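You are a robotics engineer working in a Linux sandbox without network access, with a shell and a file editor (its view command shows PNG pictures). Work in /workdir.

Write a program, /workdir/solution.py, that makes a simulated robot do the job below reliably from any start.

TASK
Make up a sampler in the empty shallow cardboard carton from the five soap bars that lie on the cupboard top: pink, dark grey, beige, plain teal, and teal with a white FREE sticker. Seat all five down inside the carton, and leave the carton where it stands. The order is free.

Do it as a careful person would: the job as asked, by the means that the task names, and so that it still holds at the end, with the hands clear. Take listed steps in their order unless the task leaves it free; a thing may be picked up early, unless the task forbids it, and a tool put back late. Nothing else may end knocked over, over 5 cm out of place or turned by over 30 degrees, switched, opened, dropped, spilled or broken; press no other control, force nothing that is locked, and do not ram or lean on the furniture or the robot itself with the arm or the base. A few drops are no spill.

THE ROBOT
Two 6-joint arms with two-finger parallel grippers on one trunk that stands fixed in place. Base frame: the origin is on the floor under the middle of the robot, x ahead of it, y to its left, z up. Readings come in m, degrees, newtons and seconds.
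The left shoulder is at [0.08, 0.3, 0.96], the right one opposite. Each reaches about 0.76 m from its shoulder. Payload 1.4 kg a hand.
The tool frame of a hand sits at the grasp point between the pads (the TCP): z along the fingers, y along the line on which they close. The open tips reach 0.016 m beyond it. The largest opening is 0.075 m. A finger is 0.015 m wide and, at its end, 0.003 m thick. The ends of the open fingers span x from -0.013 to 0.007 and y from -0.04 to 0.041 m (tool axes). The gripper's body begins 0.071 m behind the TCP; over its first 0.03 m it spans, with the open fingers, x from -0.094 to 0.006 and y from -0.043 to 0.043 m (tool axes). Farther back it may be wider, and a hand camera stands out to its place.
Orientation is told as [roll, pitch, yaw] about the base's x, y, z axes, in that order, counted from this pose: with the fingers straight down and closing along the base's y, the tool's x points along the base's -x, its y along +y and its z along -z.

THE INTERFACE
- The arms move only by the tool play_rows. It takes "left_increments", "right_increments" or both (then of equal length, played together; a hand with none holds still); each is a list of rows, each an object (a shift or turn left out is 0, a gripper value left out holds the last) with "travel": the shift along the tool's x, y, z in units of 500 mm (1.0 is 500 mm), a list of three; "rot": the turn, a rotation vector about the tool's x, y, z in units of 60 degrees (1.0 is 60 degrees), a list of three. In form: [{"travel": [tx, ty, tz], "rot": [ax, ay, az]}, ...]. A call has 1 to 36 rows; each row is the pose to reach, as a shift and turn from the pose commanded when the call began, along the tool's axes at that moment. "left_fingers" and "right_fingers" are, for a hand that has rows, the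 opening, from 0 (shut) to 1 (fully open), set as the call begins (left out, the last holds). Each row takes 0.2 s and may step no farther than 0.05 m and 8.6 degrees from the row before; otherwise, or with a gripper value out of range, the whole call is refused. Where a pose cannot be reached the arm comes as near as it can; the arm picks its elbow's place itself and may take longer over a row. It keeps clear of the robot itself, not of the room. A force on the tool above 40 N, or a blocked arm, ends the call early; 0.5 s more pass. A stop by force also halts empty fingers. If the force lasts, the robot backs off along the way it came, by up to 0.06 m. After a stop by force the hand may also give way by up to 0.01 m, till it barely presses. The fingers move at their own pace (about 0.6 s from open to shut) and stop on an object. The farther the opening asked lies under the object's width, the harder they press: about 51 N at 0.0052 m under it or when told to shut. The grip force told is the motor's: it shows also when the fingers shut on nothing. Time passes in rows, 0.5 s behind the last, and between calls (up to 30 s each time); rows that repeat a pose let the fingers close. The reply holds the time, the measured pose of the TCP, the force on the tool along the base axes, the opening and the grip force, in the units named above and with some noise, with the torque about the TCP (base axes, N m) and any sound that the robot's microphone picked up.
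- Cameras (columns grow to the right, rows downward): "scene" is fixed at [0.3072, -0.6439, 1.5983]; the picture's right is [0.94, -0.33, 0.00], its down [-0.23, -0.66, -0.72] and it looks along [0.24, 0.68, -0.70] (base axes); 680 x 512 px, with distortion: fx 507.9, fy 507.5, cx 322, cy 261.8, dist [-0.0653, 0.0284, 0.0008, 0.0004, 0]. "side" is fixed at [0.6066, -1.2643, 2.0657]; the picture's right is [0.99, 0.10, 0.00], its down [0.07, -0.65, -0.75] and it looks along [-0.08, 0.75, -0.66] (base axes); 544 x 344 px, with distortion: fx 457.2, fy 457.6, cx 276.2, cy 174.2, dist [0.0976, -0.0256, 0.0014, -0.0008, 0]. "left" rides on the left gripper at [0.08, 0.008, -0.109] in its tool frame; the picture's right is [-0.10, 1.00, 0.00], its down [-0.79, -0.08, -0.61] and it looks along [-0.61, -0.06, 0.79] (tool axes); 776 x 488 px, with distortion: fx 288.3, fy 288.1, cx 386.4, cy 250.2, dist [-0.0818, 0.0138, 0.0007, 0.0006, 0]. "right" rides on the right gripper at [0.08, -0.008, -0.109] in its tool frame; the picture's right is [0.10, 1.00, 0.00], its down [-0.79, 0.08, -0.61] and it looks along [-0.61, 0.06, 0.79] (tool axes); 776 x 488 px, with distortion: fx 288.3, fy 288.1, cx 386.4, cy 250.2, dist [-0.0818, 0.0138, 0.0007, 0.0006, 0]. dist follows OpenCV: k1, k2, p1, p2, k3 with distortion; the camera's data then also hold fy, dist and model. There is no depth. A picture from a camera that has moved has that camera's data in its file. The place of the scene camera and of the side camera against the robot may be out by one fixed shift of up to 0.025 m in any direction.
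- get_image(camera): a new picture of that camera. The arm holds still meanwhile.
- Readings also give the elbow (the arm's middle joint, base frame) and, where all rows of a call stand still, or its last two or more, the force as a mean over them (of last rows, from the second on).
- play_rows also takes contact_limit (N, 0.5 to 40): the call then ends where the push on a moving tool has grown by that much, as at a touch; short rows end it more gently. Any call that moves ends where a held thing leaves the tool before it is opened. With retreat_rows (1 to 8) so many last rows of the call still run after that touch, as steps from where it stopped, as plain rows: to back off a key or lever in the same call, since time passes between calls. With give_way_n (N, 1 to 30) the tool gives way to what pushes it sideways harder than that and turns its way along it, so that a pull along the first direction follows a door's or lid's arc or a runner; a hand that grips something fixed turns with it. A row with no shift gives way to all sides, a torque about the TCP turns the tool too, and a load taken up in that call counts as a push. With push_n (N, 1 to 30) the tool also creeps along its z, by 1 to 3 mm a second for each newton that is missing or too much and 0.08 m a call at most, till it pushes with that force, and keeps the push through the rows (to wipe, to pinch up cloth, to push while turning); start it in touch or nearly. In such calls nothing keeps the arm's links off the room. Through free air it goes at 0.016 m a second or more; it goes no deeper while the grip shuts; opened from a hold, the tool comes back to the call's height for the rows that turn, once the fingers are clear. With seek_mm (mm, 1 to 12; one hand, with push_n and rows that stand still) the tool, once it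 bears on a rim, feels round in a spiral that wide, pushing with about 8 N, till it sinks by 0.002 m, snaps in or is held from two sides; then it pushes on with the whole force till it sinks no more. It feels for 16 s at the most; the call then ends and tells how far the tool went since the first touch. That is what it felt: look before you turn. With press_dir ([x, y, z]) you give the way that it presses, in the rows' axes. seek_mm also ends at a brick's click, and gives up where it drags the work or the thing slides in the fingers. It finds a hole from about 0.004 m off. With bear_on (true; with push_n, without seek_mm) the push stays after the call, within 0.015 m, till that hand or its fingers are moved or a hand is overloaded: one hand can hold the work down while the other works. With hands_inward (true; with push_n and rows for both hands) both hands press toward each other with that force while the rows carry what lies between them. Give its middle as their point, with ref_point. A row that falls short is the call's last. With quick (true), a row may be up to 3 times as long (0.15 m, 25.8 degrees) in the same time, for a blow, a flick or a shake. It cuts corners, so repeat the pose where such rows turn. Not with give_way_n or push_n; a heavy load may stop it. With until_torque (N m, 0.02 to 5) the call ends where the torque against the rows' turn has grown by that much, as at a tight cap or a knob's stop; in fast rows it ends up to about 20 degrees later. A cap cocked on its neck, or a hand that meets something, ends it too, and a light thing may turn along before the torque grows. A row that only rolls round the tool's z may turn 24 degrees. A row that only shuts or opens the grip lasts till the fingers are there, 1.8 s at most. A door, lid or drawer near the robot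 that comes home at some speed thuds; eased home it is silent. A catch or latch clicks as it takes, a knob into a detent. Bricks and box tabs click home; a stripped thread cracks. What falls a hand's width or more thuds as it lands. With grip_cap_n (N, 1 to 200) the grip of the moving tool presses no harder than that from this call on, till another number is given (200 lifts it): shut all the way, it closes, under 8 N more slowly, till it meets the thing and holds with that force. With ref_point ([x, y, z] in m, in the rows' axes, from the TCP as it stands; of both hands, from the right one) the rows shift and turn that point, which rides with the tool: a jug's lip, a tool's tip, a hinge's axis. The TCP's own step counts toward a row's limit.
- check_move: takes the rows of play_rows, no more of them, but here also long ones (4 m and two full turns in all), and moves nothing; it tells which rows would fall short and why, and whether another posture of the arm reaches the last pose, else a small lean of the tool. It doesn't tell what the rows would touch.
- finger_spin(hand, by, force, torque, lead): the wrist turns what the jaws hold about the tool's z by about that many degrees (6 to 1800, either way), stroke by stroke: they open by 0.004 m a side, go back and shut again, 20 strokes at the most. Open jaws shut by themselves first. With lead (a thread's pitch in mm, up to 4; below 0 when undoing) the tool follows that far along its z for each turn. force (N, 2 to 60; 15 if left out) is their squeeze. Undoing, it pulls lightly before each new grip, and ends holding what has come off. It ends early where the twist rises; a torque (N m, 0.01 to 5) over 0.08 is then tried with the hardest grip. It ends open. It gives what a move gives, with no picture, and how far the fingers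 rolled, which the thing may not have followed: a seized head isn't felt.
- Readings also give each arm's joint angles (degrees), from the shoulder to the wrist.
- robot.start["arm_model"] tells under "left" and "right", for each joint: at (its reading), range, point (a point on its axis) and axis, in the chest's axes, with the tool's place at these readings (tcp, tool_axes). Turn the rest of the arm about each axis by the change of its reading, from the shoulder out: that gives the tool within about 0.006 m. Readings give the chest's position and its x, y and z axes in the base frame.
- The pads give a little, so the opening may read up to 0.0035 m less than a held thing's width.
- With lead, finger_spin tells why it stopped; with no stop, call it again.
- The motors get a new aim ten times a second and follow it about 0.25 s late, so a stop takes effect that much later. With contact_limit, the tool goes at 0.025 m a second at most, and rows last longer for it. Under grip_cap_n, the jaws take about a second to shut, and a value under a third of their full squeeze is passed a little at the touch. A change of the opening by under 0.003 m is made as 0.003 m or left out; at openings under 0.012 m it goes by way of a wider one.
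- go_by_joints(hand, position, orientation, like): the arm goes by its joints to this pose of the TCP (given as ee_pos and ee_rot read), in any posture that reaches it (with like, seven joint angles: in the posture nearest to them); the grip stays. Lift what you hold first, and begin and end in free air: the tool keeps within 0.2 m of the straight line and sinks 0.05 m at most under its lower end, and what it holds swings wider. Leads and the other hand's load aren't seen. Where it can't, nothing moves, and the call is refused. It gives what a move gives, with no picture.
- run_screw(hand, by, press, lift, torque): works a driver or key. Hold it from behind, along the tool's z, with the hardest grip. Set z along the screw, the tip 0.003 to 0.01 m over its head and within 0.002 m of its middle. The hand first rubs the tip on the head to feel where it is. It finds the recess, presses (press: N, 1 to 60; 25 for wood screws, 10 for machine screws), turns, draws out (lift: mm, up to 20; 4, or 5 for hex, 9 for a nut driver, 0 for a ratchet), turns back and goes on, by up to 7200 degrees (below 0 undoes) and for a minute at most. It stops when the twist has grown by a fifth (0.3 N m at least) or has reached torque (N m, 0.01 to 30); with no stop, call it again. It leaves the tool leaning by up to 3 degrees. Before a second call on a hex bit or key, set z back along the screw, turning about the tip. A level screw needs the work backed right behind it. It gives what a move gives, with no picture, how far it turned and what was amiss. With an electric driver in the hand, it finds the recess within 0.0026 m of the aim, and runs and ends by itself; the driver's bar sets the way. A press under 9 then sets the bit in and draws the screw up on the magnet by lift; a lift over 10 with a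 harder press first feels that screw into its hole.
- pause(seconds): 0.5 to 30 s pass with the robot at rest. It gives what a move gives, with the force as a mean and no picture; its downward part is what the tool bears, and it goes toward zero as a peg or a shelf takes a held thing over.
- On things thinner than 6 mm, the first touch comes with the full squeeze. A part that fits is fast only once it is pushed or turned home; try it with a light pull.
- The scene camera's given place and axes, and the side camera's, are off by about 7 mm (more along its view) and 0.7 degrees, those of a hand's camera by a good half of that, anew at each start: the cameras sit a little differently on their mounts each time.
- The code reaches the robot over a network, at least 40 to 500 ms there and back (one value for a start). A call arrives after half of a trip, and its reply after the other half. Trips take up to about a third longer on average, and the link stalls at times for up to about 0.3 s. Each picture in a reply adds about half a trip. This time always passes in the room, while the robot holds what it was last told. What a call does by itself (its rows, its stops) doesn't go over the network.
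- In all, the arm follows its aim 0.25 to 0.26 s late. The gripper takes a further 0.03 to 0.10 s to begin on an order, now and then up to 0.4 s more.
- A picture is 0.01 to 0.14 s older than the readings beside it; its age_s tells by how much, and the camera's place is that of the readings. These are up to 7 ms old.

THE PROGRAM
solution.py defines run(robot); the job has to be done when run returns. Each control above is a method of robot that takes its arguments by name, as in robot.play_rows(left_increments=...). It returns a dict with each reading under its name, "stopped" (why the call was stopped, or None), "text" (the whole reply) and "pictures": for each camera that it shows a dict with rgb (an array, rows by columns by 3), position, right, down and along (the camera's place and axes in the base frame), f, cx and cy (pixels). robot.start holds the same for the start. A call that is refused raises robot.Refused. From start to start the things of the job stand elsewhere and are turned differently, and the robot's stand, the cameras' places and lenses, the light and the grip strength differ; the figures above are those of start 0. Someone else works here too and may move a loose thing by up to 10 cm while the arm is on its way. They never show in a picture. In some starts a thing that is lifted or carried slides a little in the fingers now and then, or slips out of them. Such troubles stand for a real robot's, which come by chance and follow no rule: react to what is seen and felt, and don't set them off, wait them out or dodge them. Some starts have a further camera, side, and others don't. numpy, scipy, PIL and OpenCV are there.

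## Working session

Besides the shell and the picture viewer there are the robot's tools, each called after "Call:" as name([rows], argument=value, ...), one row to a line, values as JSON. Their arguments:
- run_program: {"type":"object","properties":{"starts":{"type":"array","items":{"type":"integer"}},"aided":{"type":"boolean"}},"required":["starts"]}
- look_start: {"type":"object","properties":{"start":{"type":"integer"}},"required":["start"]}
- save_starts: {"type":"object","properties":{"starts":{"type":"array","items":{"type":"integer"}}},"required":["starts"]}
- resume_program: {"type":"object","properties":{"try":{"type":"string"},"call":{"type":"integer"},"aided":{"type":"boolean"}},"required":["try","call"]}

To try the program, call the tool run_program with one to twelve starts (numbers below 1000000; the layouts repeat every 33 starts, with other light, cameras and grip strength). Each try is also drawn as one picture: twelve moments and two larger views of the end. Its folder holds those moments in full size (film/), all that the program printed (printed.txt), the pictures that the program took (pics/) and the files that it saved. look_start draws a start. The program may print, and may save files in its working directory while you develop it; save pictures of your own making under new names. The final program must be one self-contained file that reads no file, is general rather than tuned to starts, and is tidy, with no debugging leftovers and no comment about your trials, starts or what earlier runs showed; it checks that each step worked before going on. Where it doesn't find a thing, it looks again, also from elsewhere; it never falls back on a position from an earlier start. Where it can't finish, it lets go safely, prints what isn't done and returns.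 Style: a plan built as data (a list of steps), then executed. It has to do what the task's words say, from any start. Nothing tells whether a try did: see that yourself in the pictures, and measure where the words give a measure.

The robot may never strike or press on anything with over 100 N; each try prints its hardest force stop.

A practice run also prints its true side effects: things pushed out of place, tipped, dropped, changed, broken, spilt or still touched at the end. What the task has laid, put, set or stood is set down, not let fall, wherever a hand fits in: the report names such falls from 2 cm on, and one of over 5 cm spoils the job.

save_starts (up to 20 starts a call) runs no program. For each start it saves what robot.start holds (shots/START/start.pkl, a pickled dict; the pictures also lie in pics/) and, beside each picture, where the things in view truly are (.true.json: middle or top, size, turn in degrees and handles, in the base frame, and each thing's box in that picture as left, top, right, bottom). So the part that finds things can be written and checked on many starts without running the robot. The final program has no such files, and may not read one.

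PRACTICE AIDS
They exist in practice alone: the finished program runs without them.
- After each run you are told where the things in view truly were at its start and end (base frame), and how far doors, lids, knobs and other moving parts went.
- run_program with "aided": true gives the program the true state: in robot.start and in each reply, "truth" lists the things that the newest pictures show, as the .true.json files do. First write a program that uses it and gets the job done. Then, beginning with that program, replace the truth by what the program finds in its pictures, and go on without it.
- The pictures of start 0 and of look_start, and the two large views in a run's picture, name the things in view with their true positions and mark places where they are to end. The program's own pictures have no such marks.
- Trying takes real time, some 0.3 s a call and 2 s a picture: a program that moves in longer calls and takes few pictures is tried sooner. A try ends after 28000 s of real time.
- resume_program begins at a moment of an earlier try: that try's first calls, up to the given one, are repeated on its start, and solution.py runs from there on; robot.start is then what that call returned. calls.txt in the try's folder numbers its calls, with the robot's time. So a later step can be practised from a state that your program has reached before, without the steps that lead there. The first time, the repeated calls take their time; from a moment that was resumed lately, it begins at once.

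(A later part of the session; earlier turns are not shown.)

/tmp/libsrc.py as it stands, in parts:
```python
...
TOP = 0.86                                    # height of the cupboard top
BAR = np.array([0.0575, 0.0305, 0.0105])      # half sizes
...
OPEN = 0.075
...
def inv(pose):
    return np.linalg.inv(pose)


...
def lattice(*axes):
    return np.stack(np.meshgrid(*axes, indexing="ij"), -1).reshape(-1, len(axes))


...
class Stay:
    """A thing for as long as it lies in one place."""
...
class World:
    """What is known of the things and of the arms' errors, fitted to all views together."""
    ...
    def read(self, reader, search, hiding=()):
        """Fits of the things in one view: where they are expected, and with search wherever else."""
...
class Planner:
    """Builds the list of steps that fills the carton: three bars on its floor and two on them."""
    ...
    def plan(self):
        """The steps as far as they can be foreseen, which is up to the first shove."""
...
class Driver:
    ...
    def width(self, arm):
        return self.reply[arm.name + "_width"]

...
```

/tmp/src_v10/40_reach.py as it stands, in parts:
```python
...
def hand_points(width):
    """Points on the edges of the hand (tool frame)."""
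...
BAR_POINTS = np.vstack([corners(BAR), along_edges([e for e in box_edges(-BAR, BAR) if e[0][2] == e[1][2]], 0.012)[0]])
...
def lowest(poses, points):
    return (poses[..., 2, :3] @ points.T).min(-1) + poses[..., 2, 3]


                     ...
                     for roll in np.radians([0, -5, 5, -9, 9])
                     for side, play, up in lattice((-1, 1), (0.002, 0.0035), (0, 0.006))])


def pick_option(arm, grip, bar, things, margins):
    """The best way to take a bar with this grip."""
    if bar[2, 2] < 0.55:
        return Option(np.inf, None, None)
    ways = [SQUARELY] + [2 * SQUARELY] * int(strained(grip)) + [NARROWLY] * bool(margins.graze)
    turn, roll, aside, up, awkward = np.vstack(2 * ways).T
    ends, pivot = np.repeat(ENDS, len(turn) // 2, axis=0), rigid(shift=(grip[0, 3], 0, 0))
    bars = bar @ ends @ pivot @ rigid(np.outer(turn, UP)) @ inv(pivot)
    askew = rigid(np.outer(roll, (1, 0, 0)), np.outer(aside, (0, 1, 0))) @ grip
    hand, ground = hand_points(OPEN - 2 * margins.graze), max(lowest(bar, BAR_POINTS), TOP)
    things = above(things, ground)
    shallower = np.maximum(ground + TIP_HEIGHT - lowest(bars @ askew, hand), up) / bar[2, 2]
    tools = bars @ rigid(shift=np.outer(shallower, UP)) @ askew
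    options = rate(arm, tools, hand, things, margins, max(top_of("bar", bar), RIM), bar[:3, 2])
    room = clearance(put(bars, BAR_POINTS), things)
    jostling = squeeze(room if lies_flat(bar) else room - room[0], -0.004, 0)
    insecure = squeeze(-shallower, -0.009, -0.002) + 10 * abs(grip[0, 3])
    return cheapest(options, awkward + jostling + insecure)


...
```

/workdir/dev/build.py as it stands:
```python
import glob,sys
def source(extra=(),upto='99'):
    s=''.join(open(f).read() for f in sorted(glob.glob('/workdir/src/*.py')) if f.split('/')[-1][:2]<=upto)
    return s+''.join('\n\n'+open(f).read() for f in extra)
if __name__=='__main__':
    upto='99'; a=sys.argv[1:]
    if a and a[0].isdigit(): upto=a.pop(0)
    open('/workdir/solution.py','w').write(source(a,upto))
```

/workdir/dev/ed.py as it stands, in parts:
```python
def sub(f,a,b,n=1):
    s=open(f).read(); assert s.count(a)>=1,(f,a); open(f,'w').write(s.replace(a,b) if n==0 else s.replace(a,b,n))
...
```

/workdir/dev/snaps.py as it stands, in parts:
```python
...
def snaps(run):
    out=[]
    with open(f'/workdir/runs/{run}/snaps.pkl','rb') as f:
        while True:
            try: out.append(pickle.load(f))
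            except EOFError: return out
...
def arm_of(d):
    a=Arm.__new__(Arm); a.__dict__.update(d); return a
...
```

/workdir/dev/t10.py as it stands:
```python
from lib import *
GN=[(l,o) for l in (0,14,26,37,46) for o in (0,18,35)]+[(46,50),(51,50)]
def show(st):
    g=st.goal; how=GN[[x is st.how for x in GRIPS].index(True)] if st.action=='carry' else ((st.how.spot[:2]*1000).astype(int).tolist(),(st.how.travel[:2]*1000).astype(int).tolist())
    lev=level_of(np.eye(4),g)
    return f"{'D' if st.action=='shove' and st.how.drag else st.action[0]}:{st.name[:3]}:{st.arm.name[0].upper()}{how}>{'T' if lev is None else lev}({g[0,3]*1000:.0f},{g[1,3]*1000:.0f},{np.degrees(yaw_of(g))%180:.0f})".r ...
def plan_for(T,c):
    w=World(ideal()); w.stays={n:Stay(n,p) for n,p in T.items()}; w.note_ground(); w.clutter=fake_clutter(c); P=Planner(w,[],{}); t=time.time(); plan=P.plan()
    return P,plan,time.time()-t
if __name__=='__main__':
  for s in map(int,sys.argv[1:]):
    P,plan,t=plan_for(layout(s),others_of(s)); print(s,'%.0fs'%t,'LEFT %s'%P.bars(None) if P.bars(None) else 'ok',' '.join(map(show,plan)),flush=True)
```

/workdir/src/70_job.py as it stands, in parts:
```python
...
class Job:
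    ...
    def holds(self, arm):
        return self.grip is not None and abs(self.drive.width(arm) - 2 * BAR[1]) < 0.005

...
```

View /workdir/view/a.png

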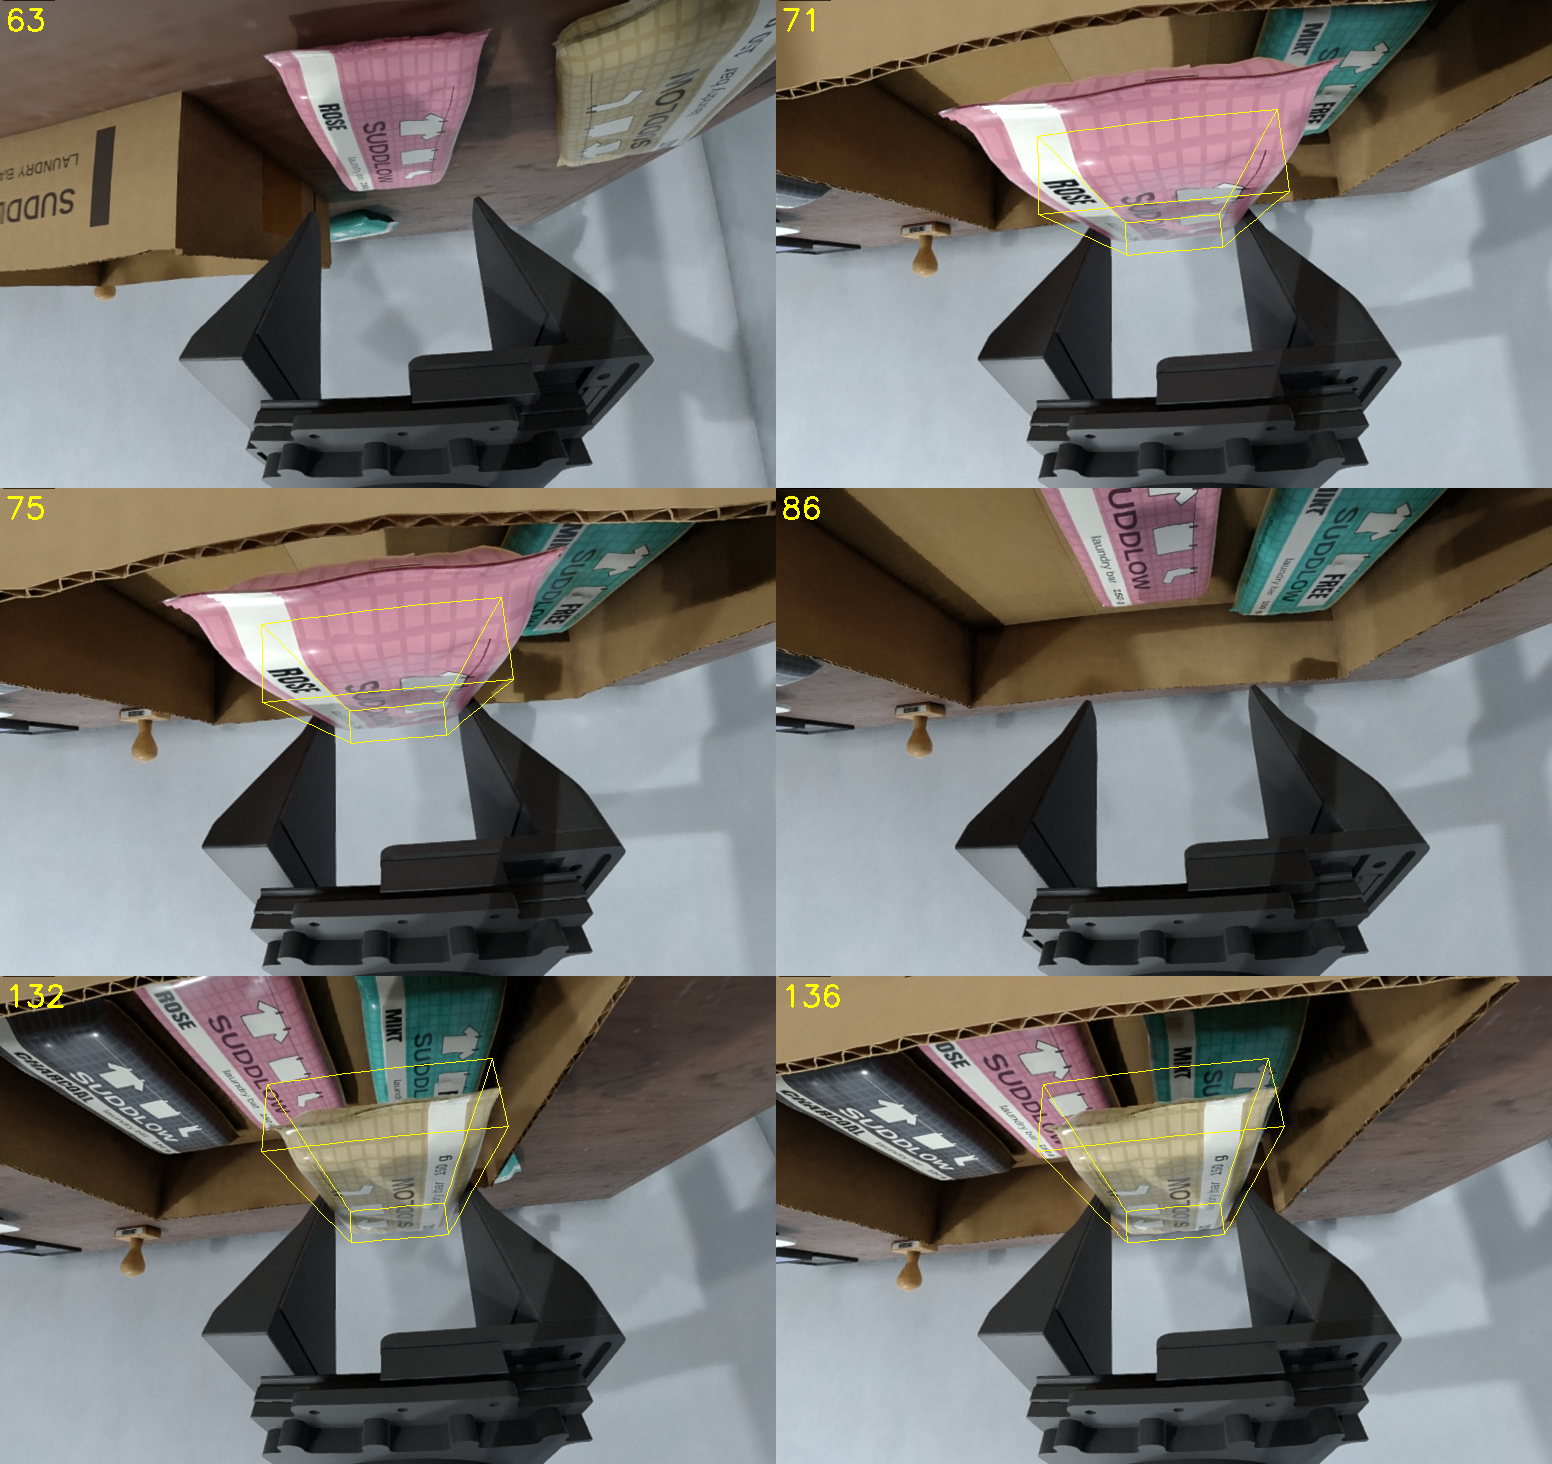

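```bash
cd /workdir; python3 - <<'EOF'
import glob,re,numpy as np
n=0
for f in sorted(glob.glob('/workdir/runs/0[1-4]*/log.txt')):
    for blk in open(f).read().split('STEP ')[1:]:
        m=re.match(r'#(\d+) t=\d+ c:(\w+):(\w)\((\d+),(\d+)\)',blk)
        if not m: continue
        H=re.findall(r'look #(\d+).*held \[(.*)\] \[(.*)\]',blk); n+=bool(H)
        for i,(c,a,b) in enumerate(H):
            a,b=np.array(a.split(),float),np.array(b.split(),float)
            if abs(a).max()>4 or abs(b).max()>5: print(f.split('/')[-2],c,i,m[2],m[4],m[5],a,b)
print(n)
EOF
awk '/STEP #190/{f=1} f{print; if(/done/) exit}' runs/034_start187/log.txt | cut -c1-200
```

```text
017_start4 54 0 pin 46 0 [-0.8 -5.4 -0.1] [-0.7 -0.2 -8.6]
019_start2 187 0 pla 37 35 [-0.3  0.5 -0.4] [ 5.8 -0.8 -0.9]
021_start14 188 0 pla 46 0 [-0.1  0.8 -0.9] [-7.1 -0.2 -2.2]
024_start12 159 0 bei 26 0 [ 0.2 -4.4 -0.1] [ 1.5 -0.4 -5.5]
024_start14 304 0 pla 46 0 [-0.1  0.6  0. ] [-5.4 -0.2  0.1]
027_start43 43 0 bei 14 0 [-0.3  3.5  0. ] [ 0.2 -0.1 -6.2]
028_start20 104 0 pin 37 0 [-0.7  4.5 -0.1] [-0.9  0.  -5.8]
028_start20 187 0 pla 37 0 [-0.9  6.1 -0.3] [-2.9  0.1 -5.3]
028_start24 326 0 pla 46 0 [-0.3  0.9 -0.4] [-6.4 -0.5 -0.6]
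030_start21 224 0 sti 14 0 [-0.3 -5.6  0.3] [-1.  -0.1 -8. ]
031_start70 63 0 sti 46 0 [ 0.7  2.1 -0.6] [-5.4 -0.4 -0.5]
032_start107 45 0 sti 26 0 [ 0.1 -4.1  0.3] [-0.4  0.1 -5.4]
032_start109 49 1 bei 14 0 [-0.2  6.2  0.3] [ 1.  -0.1 -5.6]
032_start113 76 0 dar 37 0 [ 0.3 -3.9 -0. ] [-0.4  0.1 -5.3]
033_start146 80 0 dar 26 0 [0.  0.1 0.5] [-1.4 -0.  -7.7]
037_start29 46 0 sti 46 0 [ 0.4  2.3 -0.7] [-9.9 -0.2  0.1]
037_start57 118 0 bei 37 0 [-0.3  3.7  0.3] [-1.3 -0.1 -7. ]
037_start57 152 1 sti 26 0 [-0.  -4.1  0.1] [-0.   0.  -3.1]
037_start62 50 0 sti 46 0 [ 1.   0.2 -1. ] [-5.  -0.3 -6.6]
037_start64 105 1 dar 37 0 [-0.1 -5.1  0.3] [-0.6 -0.  -6.4]
037_start97 74 0 sti 37 0 [-0.1 -7.9  0.1] [ 3.  -0.2 -3.2]
038_start130 116 0 dar 37 0 [ 0.1 -5.2  0.3] [ 2.4  0.1 -6.6]
040_start1027 113 0 sti 46 0 [ 0.1  1.2 -0.7] [-1.  -0.4 -7.6]
040_start1052 46 0 sti 46 0 [ 0.7  2.5 -0.7] [-6.6 -0.2 -0.1]
287
STEP #190 t=370 c:pla:L(46,35)>1(-27,0,75)
  look #192 t1.4 c1.8 p1.3 wob 2.3
  look #195 t1.7 c1.4 wob 2.8
  down #200 cost 0.4 lean 46 slack 0.23 0,0,0 -1,-1,-3 3,1,3 1,-1,-3 -1,1,-1 F [ 5.6 -0.7 -1.4]
  up w 0.0604 -7,0,-16 -2,1,1 
  look #206 c1.0 d1.3 s1.5 p2.1 wob 1.4 held None
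  look #209 c1.5 p2.0 wob 1.7 held None
  down #214 cost 0.4 lean 46 slack 0.21 0,-1,2 0,1,0 0,0,-3 1,0,-2 0,0,1 F [ 0.9 -0.4 -2.8]
  release aim (-25,-0,3|75) believed (-26,-0,12|-105 tilt7)
  up w 0.0665 4,-3,12 0,1,6 
  look #219 c0.9 p1.1 t+ wob 0.9
  done False (-78,-25,-18|-98 tilt7) carton (639,-20,890|86)
```

```bash
cd /workdir/dev; cat > e4.py <<'EOF'
from ed import *
sub(R,'''def pick_option(''','''# What the fingertips sweep as they close (tool frame): not even the carton's thin wall may stand there.
SWEPT = lattice([0], np.outer((-1, 1), np.arange(0.026, 0.036, 0.002)).ravel(), [0.015])


def pick_option(''')
sub(R,'''    hand, ground = hand_points(OPEN - 2 * margins.graze), max(lowest(bar, BAR_POINTS), TOP)
''','''    hand, ground = np.vstack([hand_points(OPEN - 2 * margins.graze), SWEPT]), max(lowest(bar, BAR_POINTS), TOP)
''')
sub(J,'''abs(self.drive.width(arm) - 2 * BAR[1]) < 0.005''','''-0.005 < self.drive.width(arm) - 2 * BAR[1] < 0.0012''')
EOF
python3 e4.py; python3 - <<'EOF'
s=open('/workdir/src/40_reach.py').read()
s=s.replace("(0, 0.006))])\n\n\n# What the fingertips","(0, 0.006))])\n# What the fingertips"); open('/workdir/src/40_reach.py','w').write(s)
EOF
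cat > t58.py <<'EOF'
from t10 import *
from snaps import snaps,arm_of
def planner(run,call):
    s=[x for x in snaps(run) if x['kind']=='plan' and x['call']==call][0]
    w=World([arm_of(a) for a in s['arms']]); w.stays={n:Stay(n,p) for n,p in s['things'].items()}; w.ground=s['ground']
    return Planner(w,[],s['slipped'])
if __name__=='__main__':
  for c in (483,570,595):
    P=planner('040_start1023',c); print(c,P.slipped,{n:((inv(P.carton)@p)[:3,3]*1000).round() for n,p in P.things.items()}); print(' ',[show(x) for x in P.plan()])
EOF
python3 t58.py
```

```text
483 {'stickered teal': 0} {'carton': array([0., 0., 0.]), 'plain teal': array([ 89., 249., -20.]), 'pink': array([ 89.,   2., -17.]), 'beige': array([ 26.,   0., -17.]), 'stickered teal': array([-78.,  -9.,   1.]), 'dark grey': array([-44.,  -8., -17.])}
  ['D:sti:R([13,-20],[38,22])>1(-49,3,116)']
570 {'stickered teal': 1} {'carton': array([0., 0., 0.]), 'beige': array([ 27.,   0., -17.]), 'plain teal': array([ 89., 249., -20.]), 'pink': array([ 89.,   2., -17.]), 'dark grey': array([-38.,  -6., -17.]), 'stickered teal': array([-98., -17.,  -6.])}
  ['D:sti:R([3,-24],[38,22])>1(-69,-5,90)']
595 {'stickered teal': 2} {'carton': array([0., 0., 0.]), 'beige': array([ 27.,   0., -17.]), 'plain teal': array([ 89., 249., -20.]), 'pink': array([ 89.,   2., -17.]), 'dark grey': array([-27.,  -6., -17.]), 'stickered teal': array([-94., -17., -17.])}
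  ['D:sti:R([3,-24],[0,45])>0(-93,-6,91)']
```

```bash
cd /workdir/dev; python3 build.py logx.py; cp -r ../src /tmp/src_v11
```

```text
(no output)
```

Call:
run_program(starts=[2013,2014,2015,2018,2019,2020,2023,2025,2026,2027,2028,2031], aided=true)

```text
start 2013: the program ran to its end; ended at 877 s after 413 calls; force stops 0; side effects: none; picture: runs/041_start2013/film.png
truly, at the start (base frame, m): soap bar middle [0.476, 0.223, 0.87], turned 94.0 degrees; soap carton middle [0.67, 0.019, 0.891], turned 8.0 degrees; soap bar middle [0.494, -0.327, 0.87], turned -94.0 degrees; soap bar middle [0.586, 0.347, 0.87], turned 12.0 degrees; soap bar middle [0.726, 0.278, 0.87], turned -88.0 degrees; stickered soap bar middle [0.606, -0.298, 0.87], turned 69.0 degrees; right cupboard door middle [0.431, -0.424, 0.67], turned to 0.0 degrees (shut 0.0, open 108.0); left cupboard door middle [0.431, 0.124, 0.67], turned to 0.0 degrees (shut 0.0, open 108.0); kitchen scale tare button middle [0.514, -0.565, 0.879], slid to -0.0 (shut 0.0, open 0.002); kitchen scale middle [0.6, -0.51, 0.869], turned -90.0 degrees; rubber stamp middle [0.802, -0.35, 0.899], turned -90.0 degrees
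truly, at the end (base frame, m): soap bar middle [0.752, 0.033, 0.874], turned 97.0 degrees; soap carton middle [0.671, 0.019, 0.891], turned 8.0 degrees; soap bar middle [0.622, 0.005, 0.874], turned 98.0 degrees; soap bar middle [0.691, 0.024, 0.874], turned -83.0 degrees; soap bar middle [0.61, 0.013, 0.895], turned -66.0 degrees; stickered soap bar middle [0.687, 0.02, 0.895], turned -72.0 degrees; kitchen scale tare button middle [0.514, -0.565, 0.879], slid to -0.0 (shut 0.0, open 0.002); kitchen scale middle [0.6, -0.51, 0.869], turned -90.0 degrees; right cupboard door middle [0.431, -0.424, 0.67], turned to 0.0 degrees (shut 0.0, open 108.0)
truly, parts that move: right cupboard door turns from 0 (shut) to 108 (open) degrees: 0 at the start, 0 to 0 on the way, 0 at the end; left cupboard door turns from 0 (shut) to 108 (open) degrees: 0 at the start, 0 to 0 on the way, 0 at the end; kitchen scale tare button slides from 0 (shut) to 2 (open) mm: -0 at the start, -0 to -0 on the way, -0 at the end
All five bars are seated in the carton.

start 2014: the program ran to its end; ended at 356 s after 185 calls; force stops 0; side effects: none; picture: runs/041_start2014/film.png
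truly, at the start (base frame, m): soap bar middle [0.512, 0.26, 0.87], turned -177.0 degrees; soap carton middle [0.556, 0.073, 0.891], turned 22.0 degrees; soap bar middle [0.549, -0.297, 0.87], turned 13.0 degrees; soap bar middle [0.518, 0.374, 0.87], turned -15.0 degrees; soap bar middle [0.681, 0.368, 0.87], turned -26.0 degrees; stickered soap bar middle [0.527, -0.132, 0.87], turned 12.0 degrees; right cupboard door middle [0.431, -0.374, 0.67], turned to 0.0 degrees (shut 0.0, open 108.0); kitchen scale tare button middle [0.514, -0.515, 0.879], slid to -0.0 (shut 0.0, open 0.002); kitchen scale middle [0.6, -0.46, 0.869], turned -90.0 degrees; rubber stamp middle [0.802, -0.3, 0.899], turned -90.0 degrees
truly, at the end (base frame, m): soap bar middle [0.488, 0.036, 0.874], turned 112.0 degrees; soap carton middle [0.556, 0.073, 0.891], turned 22.0 degrees; soap bar middle [0.59, 0.09, 0.895], turned 84.0 degrees; soap bar middle [0.64, 0.096, 0.874], turned -67.0 degrees; soap bar middle [0.567, 0.07, 0.874], turned -67.0 degrees; stickered soap bar middle [0.502, 0.054, 0.895], turned 82.0 degrees; kitchen scale tare button middle [0.514, -0.515, 0.879], slid to -0.0 (shut 0.0, open 0.002); kitchen scale middle [0.6, -0.46, 0.869], turned -90.0 degrees
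truly, parts that move: right cupboard door turns from 0 (shut) to 108 (open) degrees: 0 at the start, 0 to 0 on the way, 0 at the end; kitchen scale tare button slides from 0 (shut) to 2 (open) mm: -0 at the start, -0 to -0 on the way, -0 at the end; left cupboard door turns from 0 (shut) to 108 (open) degrees: 0 at the start, 0 to 0 on the way, 0 at the end
All five bars are seated in the carton.

start 2015: the program ran to its end; ended at 699 s after 297 calls; force stops 0; side effects: none; picture: runs/041_start2015/film.png
truly, at the start (base frame, m): soap bar middle [0.443, 0.165, 0.87], turned 160.0 degrees; soap carton middle [0.45, -0.04, 0.891], turned -90.0 degrees; soap bar middle [0.485, -0.386, 0.87], turned -95.0 degrees; soap bar middle [0.438, 0.267, 0.87], turned 3.0 degrees; soap bar middle [0.672, 0.14, 0.87], turned 59.0 degrees; stickered soap bar middle [0.389, -0.237, 0.87], turned 166.0 degrees; right cupboard door middle [0.331, -0.474, 0.67], turned to 0.0 degrees (shut 0.0, open 108.0); left cupboard door middle [0.331, 0.074, 0.67], turned to 0.0 degrees (shut 0.0, open 108.0); kitchen scale middle [0.5, -0.56, 0.869], turned -90.0 degrees; kitchen scale tare button middle [0.414, -0.615, 0.879], slid to -0.0 (shut 0.0, open 0.002); rubber stamp middle [0.702, -0.4, 0.899], turned -90.0 degrees
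truly, at the end (base frame, m): soap bar middle [0.461, -0.041, 0.874], turned 180.0 degrees; soap carton middle [0.45, -0.04, 0.891], turned -90.0 degrees; soap bar middle [0.46, -0.121, 0.874], turned -1.0 degrees; soap bar middle [0.452, 0.043, 0.874], turned 1.0 degrees; soap bar middle [0.45, 0.023, 0.895], turned 16.0 degrees; stickered soap bar middle [0.451, -0.092, 0.895], turned 105.0 degrees; kitchen scale tare button middle [0.414, -0.615, 0.879], slid to -0.0 (shut 0.0, open 0.002); kitchen scale middle [0.5, -0.56, 0.869], turned -90.0 degrees; right cupboard door middle [0.331, -0.474, 0.67], turned to 0.0 degrees (shut 0.0, open 108.0)
truly, parts that move: right cupboard door turns from 0 (shut) to 108 (open) degrees: 0 at the start, 0 to 0 on the way, 0 at the end; left cupboard door turns from 0 (shut) to 108 (open) degrees: 0 at the start, 0 to 0 on the way, 0 at the end; kitchen scale tare button slides from 0 (shut) to 2 (open) mm: -0 at the start, -0 to -0 on the way, -0 at the end
All five bars are seated in the carton.

start 2018: the program ran to its end; ended at 376 s after 205 calls; force stops 0; side effects: none; picture: runs/041_start2018/film.png
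truly, at the start (base frame, m): soap bar middle [0.522, 0.295, 0.87], turned -82.0 degrees; soap carton middle [0.615, 0.079, 0.891], turned -93.0 degrees; soap bar middle [0.518, -0.272, 0.87], turned -63.0 degrees; soap bar middle [0.515, 0.411, 0.87], turned -14.0 degrees; soap bar middle [0.688, 0.297, 0.87], turned 87.0 degrees; stickered soap bar middle [0.53, -0.15, 0.87], turned 0.0 degrees; right cupboard door middle [0.431, -0.374, 0.67], turned to 0.0 degrees (shut 0.0, open 108.0); kitchen scale tare button middle [0.514, -0.515, 0.879], slid to -0.0 (shut 0.0, open 0.002); kitchen scale middle [0.6, -0.46, 0.869], turned -90.0 degrees; rubber stamp middle [0.802, -0.3, 0.899], turned -90.0 degrees
truly, at the end (base frame, m): soap bar middle [0.621, 0.161, 0.874], turned -4.0 degrees; soap carton middle [0.615, 0.079, 0.891], turned -93.0 degrees; soap bar middle [0.615, 0.031, 0.895], turned 27.0 degrees; soap bar middle [0.618, -0.006, 0.874], turned -4.0 degrees; soap bar middle [0.617, 0.141, 0.895], turned -167.0 degrees; stickered soap bar middle [0.625, 0.083, 0.874], turned -3.0 degrees; kitchen scale tare button middle [0.514, -0.515, 0.879], slid to -0.0 (shut 0.0, open 0.002); kitchen scale middle [0.6, -0.46, 0.869], turned -90.0 degrees
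truly, parts that move: right cupboard door turns from 0 (shut) to 108 (open) degrees: 0 at the start, 0 to 0 on the way, 0 at the end; kitchen scale tare button slides from 0 (shut) to 2 (open) mm: -0 at the start, -0 to -0 on the way, -0 at the end; left cupboard door turns from 0 (shut) to 108 (open) degrees: 0 at the start, 0 to 0 on the way, 0 at the end
All five bars are seated in the carton.

start 2019: the program ran to its end; ended at 487 s after 227 calls; force stops 0; side effects: none; picture: runs/041_start2019/film.png
truly, at the start (base frame, m): soap bar middle [0.45, 0.247, 0.87], turned 88.0 degrees; soap carton middle [0.575, 0.009, 0.891], turned 7.0 degrees; soap bar middle [0.591, -0.351, 0.87], turned -144.0 degrees; soap bar middle [0.451, 0.367, 0.87], turned 6.0 degrees; soap bar middle [0.692, 0.307, 0.87], turned 44.0 degrees; stickered soap bar middle [0.463, -0.206, 0.87], turned 89.0 degrees; right cupboard door middle [0.381, -0.424, 0.67], turned to 0.0 degrees (shut 0.0, open 108.0); kitchen scale middle [0.55, -0.51, 0.869], turned -90.0 degrees; kitchen scale tare button middle [0.464, -0.565, 0.879], slid to -0.0 (shut 0.0, open 0.002); left cupboard door middle [0.381, 0.124, 0.67], turned to 0.0 degrees (shut 0.0, open 108.0); rubber stamp middle [0.752, -0.35, 0.899], turned -90.0 degrees
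truly, at the end (base frame, m): soap bar middle [0.499, -0.002, 0.874], turned 97.0 degrees; soap carton middle [0.575, 0.009, 0.891], turned 7.0 degrees; soap bar middle [0.505, 0.0, 0.895], turned -98.0 degrees; soap bar middle [0.648, 0.015, 0.874], turned -86.0 degrees; soap bar middle [0.619, 0.012, 0.895], turned -68.0 degrees; stickered soap bar middle [0.577, 0.022, 0.874], turned 98.0 degrees; kitchen scale tare button middle [0.464, -0.565, 0.879], slid to -0.0 (shut 0.0, open 0.002); kitchen scale middle [0.55, -0.51, 0.869], turned -90.0 degrees; right cupboard door middle [0.381, -0.424, 0.67], turned to 0.0 degrees (shut 0.0, open 108.0)
truly, parts that move: right cupboard door turns from 0 (shut) to 108 (open) degrees: 0 at the start, 0 to 0 on the way, 0 at the end; kitchen scale tare button slides from 0 (shut) to 2 (open) mm: -0 at the start, -0 to -0 on the way, -0 at the end; left cupboard door turns from 0 (shut) to 108 (open) degrees: 0 at the start, 0 to 0 on the way, 0 at the end
All five bars are seated in the carton.

start 2020: the program ran to its end; ended at 495 s after 222 calls; force stops 0; side effects: none; picture: runs/041_start2020/film.png
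truly, at the start (base frame, m): soap bar middle [0.441, 0.267, 0.87], turned -129.0 degrees; soap carton middle [0.507, 0.04, 0.891], turned 169.0 degrees; soap bar middle [0.453, -0.273, 0.87], turned -23.0 degrees; soap bar middle [0.419, 0.411, 0.87], turned -30.0 degrees; soap bar middle [0.623, 0.347, 0.87], turned 159.0 degrees; stickered soap bar middle [0.403, -0.134, 0.87], turned -165.0 degrees; right cupboard door middle [0.331, -0.374, 0.67], turned to 0.0 degrees (shut 0.0, open 108.0); kitchen scale tare button middle [0.414, -0.515, 0.879], slid to -0.0 (shut 0.0, open 0.002); left cupboard door middle [0.331, 0.174, 0.67], turned to 0.0 degrees (shut 0.0, open 108.0); kitchen scale middle [0.5, -0.46, 0.869], turned -90.0 degrees; rubber stamp middle [0.702, -0.3, 0.899], turned -90.0 degrees
truly, at the end (base frame, m): soap bar middle [0.589, 0.016, 0.874], turned 79.0 degrees; soap carton middle [0.507, 0.04, 0.891], turned 169.0 degrees; soap bar middle [0.434, 0.065, 0.874], turned 78.0 degrees; soap bar middle [0.508, 0.036, 0.874], turned -102.0 degrees; soap bar middle [0.567, 0.045, 0.895], turned 169.0 degrees; stickered soap bar middle [0.448, 0.055, 0.895], turned -117.0 degrees; kitchen scale tare button middle [0.414, -0.515, 0.879], slid to -0.0 (shut 0.0, open 0.002); kitchen scale middle [0.5, -0.46, 0.869], turned -90.0 degrees; right cupboard door middle [0.331, -0.374, 0.67], turned to 0.0 degrees (shut 0.0, open 108.0)
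truly, parts that move: right cupboard door turns from 0 (shut) to 108 (open) degrees: 0 at the start, 0 to 0 on the way, 0 at the end; kitchen scale tare button slides from 0 (shut) to 2 (open) mm: -0 at the start, -0 to -0 on the way, -0 at the end; left cupboard door turns from 0 (shut) to 108 (open) degrees: 0 at the start, 0 to 0 on the way, 0 at the end
Planning anew: the right arm was stopped: stopped in row 10 (right hand): the held thing left the tool; the commanded pose is now the measured one.
All five bars are seated in the carton.

start 2023: the program ran to its end; ended at 376 s after 176 calls; force stops 0; side effects: none; picture: runs/041_start2023/film.png
truly, at the start (base frame, m): soap bar middle [0.47, 0.27, 0.87], turned 0.0 degrees; soap carton middle [0.504, 0.089, 0.891], turned 151.0 degrees; soap bar middle [0.428, -0.273, 0.87], turned -101.0 degrees; soap bar middle [0.474, 0.366, 0.87], turned -170.0 degrees; soap bar middle [0.692, 0.328, 0.87], turned -171.0 degrees; stickered soap bar middle [0.46, -0.106, 0.87], turned -6.0 degrees; right cupboard door middle [0.381, -0.374, 0.67], turned to 0.0 degrees (shut 0.0, open 108.0); kitchen scale tare button middle [0.464, -0.515, 0.879], slid to -0.0 (shut 0.0, open 0.002); kitchen scale middle [0.55, -0.46, 0.869], turned -90.0 degrees; rubber stamp middle [0.752, -0.3, 0.899], turned -90.0 degrees
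truly, at the end (base frame, m): soap bar middle [0.448, 0.119, 0.895], turned 76.0 degrees; soap carton middle [0.504, 0.089, 0.891], turned 151.0 degrees; soap bar middle [0.509, 0.094, 0.874], turned -119.0 degrees; soap bar middle [0.578, 0.048, 0.874], turned -119.0 degrees; soap bar middle [0.548, 0.065, 0.895], turned 91.0 degrees; stickered soap bar middle [0.431, 0.131, 0.874], turned 60.0 degrees; kitchen scale tare button middle [0.464, -0.515, 0.879], slid to -0.0 (shut 0.0, open 0.002); kitchen scale middle [0.55, -0.46, 0.869], turned -90.0 degrees; right cupboard door middle [0.381, -0.374, 0.67], turned to 0.0 degrees (shut 0.0, open 108.0)
truly, parts that move: right cupboard door turns from 0 (shut) to 108 (open) degrees: 0 at the start, 0 to 0 on the way, 0 at the end; kitchen scale tare button slides from 0 (shut) to 2 (open) mm: -0 at the start, -0 to -0 on the way, -0 at the end; left cupboard door turns from 0 (shut) to 108 (open) degrees: 0 at the start, 0 to 0 on the way, 0 at the end
All five bars are seated in the carton.

start 2025: the program ran to its end; ended at 361 s after 182 calls; force stops 0; side effects: none; picture: runs/041_start2025/film.png
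truly, at the start (base frame, m): soap bar middle [0.439, 0.201, 0.87], turned 162.0 degrees; soap carton middle [0.564, 0.012, 0.891], turned 169.0 degrees; soap bar middle [0.546, -0.308, 0.87], turned 100.0 degrees; soap bar middle [0.456, 0.338, 0.87], turned 56.0 degrees; soap bar middle [0.63, 0.202, 0.87], turned -50.0 degrees; stickered soap bar middle [0.457, -0.184, 0.87], turned -172.0 degrees; right cupboard door middle [0.381, -0.424, 0.67], turned to 0.0 degrees (shut 0.0, open 108.0); kitchen scale middle [0.55, -0.51, 0.869], turned -90.0 degrees; kitchen scale tare button middle [0.464, -0.565, 0.879], slid to -0.0 (shut 0.0, open 0.002); left cupboard door middle [0.381, 0.124, 0.67], turned to 0.0 degrees (shut 0.0, open 108.0); rubber stamp middle [0.752, -0.35, 0.899], turned -90.0 degrees
truly, at the end (base frame, m): soap bar middle [0.575, 0.017, 0.874], turned 79.0 degrees; soap carton middle [0.564, 0.012, 0.891], turned 169.0 degrees; soap bar middle [0.492, 0.033, 0.874], turned -86.0 degrees; soap bar middle [0.625, 0.016, 0.895], turned -11.0 degrees; soap bar middle [0.5, 0.022, 0.895], turned -101.0 degrees; stickered soap bar middle [0.649, 0.005, 0.874], turned -102.0 degrees; kitchen scale tare button middle [0.464, -0.565, 0.879], slid to -0.0 (shut 0.0, open 0.002); kitchen scale middle [0.55, -0.51, 0.869], turned -90.0 degrees; right cupboard door middle [0.381, -0.424, 0.67], turned to 0.0 degrees (shut 0.0, open 108.0)
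truly, parts that move: right cupboard door turns from 0 (shut) to 108 (open) degrees: 0 at the start, 0 to 0 on the way, 0 at the end; kitchen scale tare button slides from 0 (shut) to 2 (open) mm: -0 at the start, -0 to -0 on the way, -0 at the end; left cupboard door turns from 0 (shut) to 108 (open) degrees: 0 at the start, 0 to 0 on the way, 0 at the end
All five bars are seated in the carton.

start 2026: the program ran to its end; ended at 375 s after 201 calls; force stops 0; side effects: none; picture: runs/041_start2026/film.png
truly, at the start (base frame, m): soap bar middle [0.479, 0.225, 0.87], turned 41.0 degrees; soap carton middle [0.577, 0.005, 0.891], turned -20.0 degrees; soap bar middle [0.612, -0.348, 0.87], turned 30.0 degrees; soap bar middle [0.451, 0.346, 0.87], turned 15.0 degrees; soap bar middle [0.724, 0.204, 0.87], turned -81.0 degrees; stickered soap bar middle [0.451, -0.2, 0.87], turned 115.0 degrees; right cupboard door middle [0.381, -0.424, 0.67], turned to 0.0 degrees (shut 0.0, open 108.0); kitchen scale middle [0.55, -0.51, 0.869], turned -90.0 degrees; kitchen scale tare button middle [0.464, -0.565, 0.879], slid to -0.0 (shut 0.0, open 0.002); left cupboard door middle [0.381, 0.124, 0.67], turned to 0.0 degrees (shut 0.0, open 108.0); rubber stamp middle [0.752, -0.35, 0.899], turned -90.0 degrees
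truly, at the end (base frame, m): soap bar middle [0.585, 0.011, 0.874], turned 70.0 degrees; soap carton middle [0.577, 0.005, 0.891], turned -20.0 degrees; soap bar middle [0.509, 0.025, 0.874], turned 71.0 degrees; soap bar middle [0.636, 0.004, 0.895], turned -4.0 degrees; soap bar middle [0.53, 0.023, 0.895], turned -94.0 degrees; stickered soap bar middle [0.665, -0.014, 0.874], turned -109.0 degrees; kitchen scale tare button middle [0.464, -0.565, 0.879], slid to -0.0 (shut 0.0, open 0.002); kitchen scale middle [0.55, -0.51, 0.869], turned -90.0 degrees; right cupboard door middle [0.381, -0.424, 0.67], turned to 0.0 degrees (shut 0.0, open 108.0)
truly, parts that move: right cupboard door turns from 0 (shut) to 108 (open) degrees: 0 at the start, 0 to 0 on the way, 0 at the end; kitchen scale tare button slides from 0 (shut) to 2 (open) mm: -0 at the start, -0 to -0 on the way, -0 at the end; left cupboard door turns from 0 (shut) to 108 (open) degrees: 0 at the start, 0 to 0 on the way, 0 at the end
All five bars are seated in the carton.

start 2027: the program ran to its end; ended at 379 s after 199 calls; force stops 0; side effects: none; picture: runs/041_start2027/film.png
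truly, at the start (base frame, m): soap bar middle [0.536, 0.222, 0.87], turned 71.0 degrees; soap carton middle [0.5, 0.01, 0.891], turned -90.0 degrees; soap bar middle [0.521, -0.318, 0.87], turned 4.0 degrees; soap bar middle [0.557, 0.343, 0.87], turned 179.0 degrees; soap bar middle [0.665, 0.165, 0.87], turned 84.0 degrees; stickered soap bar middle [0.468, -0.211, 0.87], turned -154.0 degrees; right cupboard door middle [0.381, -0.424, 0.67], turned to 0.0 degrees (shut 0.0, open 108.0); kitchen scale middle [0.55, -0.51, 0.869], turned -90.0 degrees; kitchen scale tare button middle [0.464, -0.565, 0.879], slid to -0.0 (shut 0.0, open 0.002); left cupboard door middle [0.381, 0.124, 0.67], turned to 0.0 degrees (shut 0.0, open 108.0); rubber stamp middle [0.752, -0.35, 0.899], turned -90.0 degrees
truly, at the end (base frame, m): soap bar middle [0.509, -0.075, 0.874], turned -1.0 degrees; soap carton middle [0.5, 0.01, 0.891], turned -90.0 degrees; soap bar middle [0.509, 0.005, 0.874], turned 0.0 degrees; soap bar middle [0.506, 0.087, 0.874], turned 180.0 degrees; soap bar middle [0.5, 0.059, 0.895], turned 90.0 degrees; stickered soap bar middle [0.504, -0.051, 0.895], turned -165.0 degrees; kitchen scale tare button middle [0.464, -0.565, 0.879], slid to -0.0 (shut 0.0, open 0.002); kitchen scale middle [0.55, -0.51, 0.869], turned -90.0 degrees; right cupboard door middle [0.381, -0.424, 0.67], turned to 0.0 degrees (shut 0.0, open 108.0)
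truly, parts that move: right cupboard door turns from 0 (shut) to 108 (open) degrees: 0 at the start, 0 to 0 on the way, 0 at the end; kitchen scale tare button slides from 0 (shut) to 2 (open) mm: -0 at the start, -0 to -0 on the way, -0 at the end; left cupboard door turns from 0 (shut) to 108 (open) degrees: 0 at the start, 0 to 0 on the way, 0 at the end
All five bars are seated in the carton.

start 2028: the program ran to its end; ended at 509 s after 247 calls; force stops 0; side effects: none; picture: runs/041_start2028/film.png
truly, at the start (base frame, m): soap bar middle [0.527, 0.211, 0.87], turned -170.0 degrees; soap carton middle [0.563, 0.051, 0.891], turned -3.0 degrees; soap bar middle [0.464, -0.358, 0.87], turned -19.0 degrees; soap bar middle [0.49, 0.311, 0.87], turned 173.0 degrees; soap bar middle [0.671, 0.22, 0.87], turned -139.0 degrees; stickered soap bar middle [0.455, -0.181, 0.87], turned -171.0 degrees; right cupboard door middle [0.381, -0.424, 0.67], turned to 0.0 degrees (shut 0.0, open 108.0); left cupboard door middle [0.381, 0.124, 0.67], turned to 0.0 degrees (shut 0.0, open 108.0); kitchen scale tare button middle [0.464, -0.565, 0.879], slid to -0.0 (shut 0.0, open 0.002); kitchen scale middle [0.55, -0.51, 0.869], turned -90.0 degrees; rubber stamp middle [0.752, -0.35, 0.899], turned -90.0 degrees
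truly, at the end (base frame, m): soap bar middle [0.575, 0.049, 0.874], turned 103.0 degrees; soap carton middle [0.563, 0.051, 0.891], turned -3.0 degrees; soap bar middle [0.494, 0.057, 0.874], turned 102.0 degrees; soap bar middle [0.64, 0.056, 0.874], turned 104.0 degrees; soap bar middle [0.498, 0.064, 0.895], turned 87.0 degrees; stickered soap bar middle [0.589, 0.051, 0.895], turned -108.0 degrees; kitchen scale tare button middle [0.464, -0.565, 0.879], slid to -0.0 (shut 0.0, open 0.002); kitchen scale middle [0.55, -0.51, 0.869], turned -90.0 degrees; right cupboard door middle [0.381, -0.424, 0.67], turned to 0.0 degrees (shut 0.0, open 108.0)
truly, parts that move: right cupboard door turns from 0 (shut) to 108 (open) degrees: 0 at the start, 0 to 0 on the way, 0 at the end; left cupboard door turns from 0 (shut) to 108 (open) degrees: 0 at the start, 0 to 0 on the way, 0 at the end; kitchen scale tare button slides from 0 (shut) to 2 (open) mm: -0 at the start, -0 to -0 on the way, -0 at the end
All five bars are seated in the carton.

start 2031: the program ran to its end; ended at 359 s after 172 calls; force stops 0; side effects: none; picture: runs/041_start2031/film.png
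truly, at the start (base frame, m): soap bar middle [0.47, 0.17, 0.87], turned 0.0 degrees; soap carton middle [0.514, -0.018, 0.891], turned -93.0 degrees; soap bar middle [0.516, -0.392, 0.87], turned 140.0 degrees; soap bar middle [0.447, 0.263, 0.87], turned 171.0 degrees; soap bar middle [0.673, 0.111, 0.87], turned -48.0 degrees; stickered soap bar middle [0.463, -0.242, 0.87], turned -115.0 degrees; right cupboard door middle [0.381, -0.474, 0.67], turned to 0.0 degrees (shut 0.0, open 108.0); kitchen scale middle [0.55, -0.56, 0.869], turned -90.0 degrees; left cupboard door middle [0.381, 0.074, 0.67], turned to 0.0 degrees (shut 0.0, open 108.0); kitchen scale tare button middle [0.464, -0.615, 0.879], slid to -0.0 (shut 0.0, open 0.002); rubber stamp middle [0.752, -0.4, 0.899], turned -90.0 degrees
truly, at the end (base frame, m): soap bar middle [0.512, -0.082, 0.895], turned -18.0 degrees; soap carton middle [0.514, -0.019, 0.891], turned -93.0 degrees; soap bar middle [0.512, -0.102, 0.874], turned 177.0 degrees; soap bar middle [0.521, -0.02, 0.874], turned 177.0 degrees; soap bar middle [0.523, 0.019, 0.895], turned -3.0 degrees; stickered soap bar middle [0.523, 0.066, 0.874], turned 178.0 degrees; kitchen scale tare button middle [0.464, -0.615, 0.879], slid to -0.0 (shut 0.0, open 0.002); kitchen scale middle [0.55, -0.56, 0.869], turned -90.0 degrees; right cupboard door middle [0.381, -0.474, 0.67], turned to 0.0 degrees (shut 0.0, open 108.0)
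truly, parts that move: right cupboard door turns from 0 (shut) to 108 (open) degrees: 0 at the start, 0 to 0 on the way, 0 at the end; left cupboard door turns from 0 (shut) to 108 (open) degrees: 0 at the start, 0 to 0 on the way, 0 at the end; kitchen scale tare button slides from 0 (shut) to 2 (open) mm: -0 at the start, -0 to -0 on the way, -0 at the end
All five bars are seated in the carton.
```

```bash
cd /workdir/dev && cat build.py && python3 build.py && wc /workdir/solution.py && awk 'length>120' /workdir/solution.py | wc -l; python3 -m pyflakes /workdir/solution.py 2>&1 | head; ls /workdir /workdir/src
```

```text
import glob,sys
def source(extra=(),upto='99'):
    s=''.join(open(f).read() for f in sorted(glob.glob('/workdir/src/*.py')) if f.split('/')[-1][:2]<=upto)
    return s+''.join('\n\n'+open(f).read() for f in extra)
if __name__=='__main__':
    upto='99'; a=sys.argv[1:]
    if a and a[0].isdigit(): upto=a.pop(0)
    open('/workdir/solution.py','w').write(source(a,upto))
  1999  12714 103642 /workdir/solution.py
0
python3.13: No module named pyflakes
/workdir:
dev
pics
runs
shots
solution.py
src
start0
view

/workdir/src:
10_geometry.py
20_vision.py
30_world.py
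40_reach.py
50_plan.py
60_motion.py
70_job.py
```

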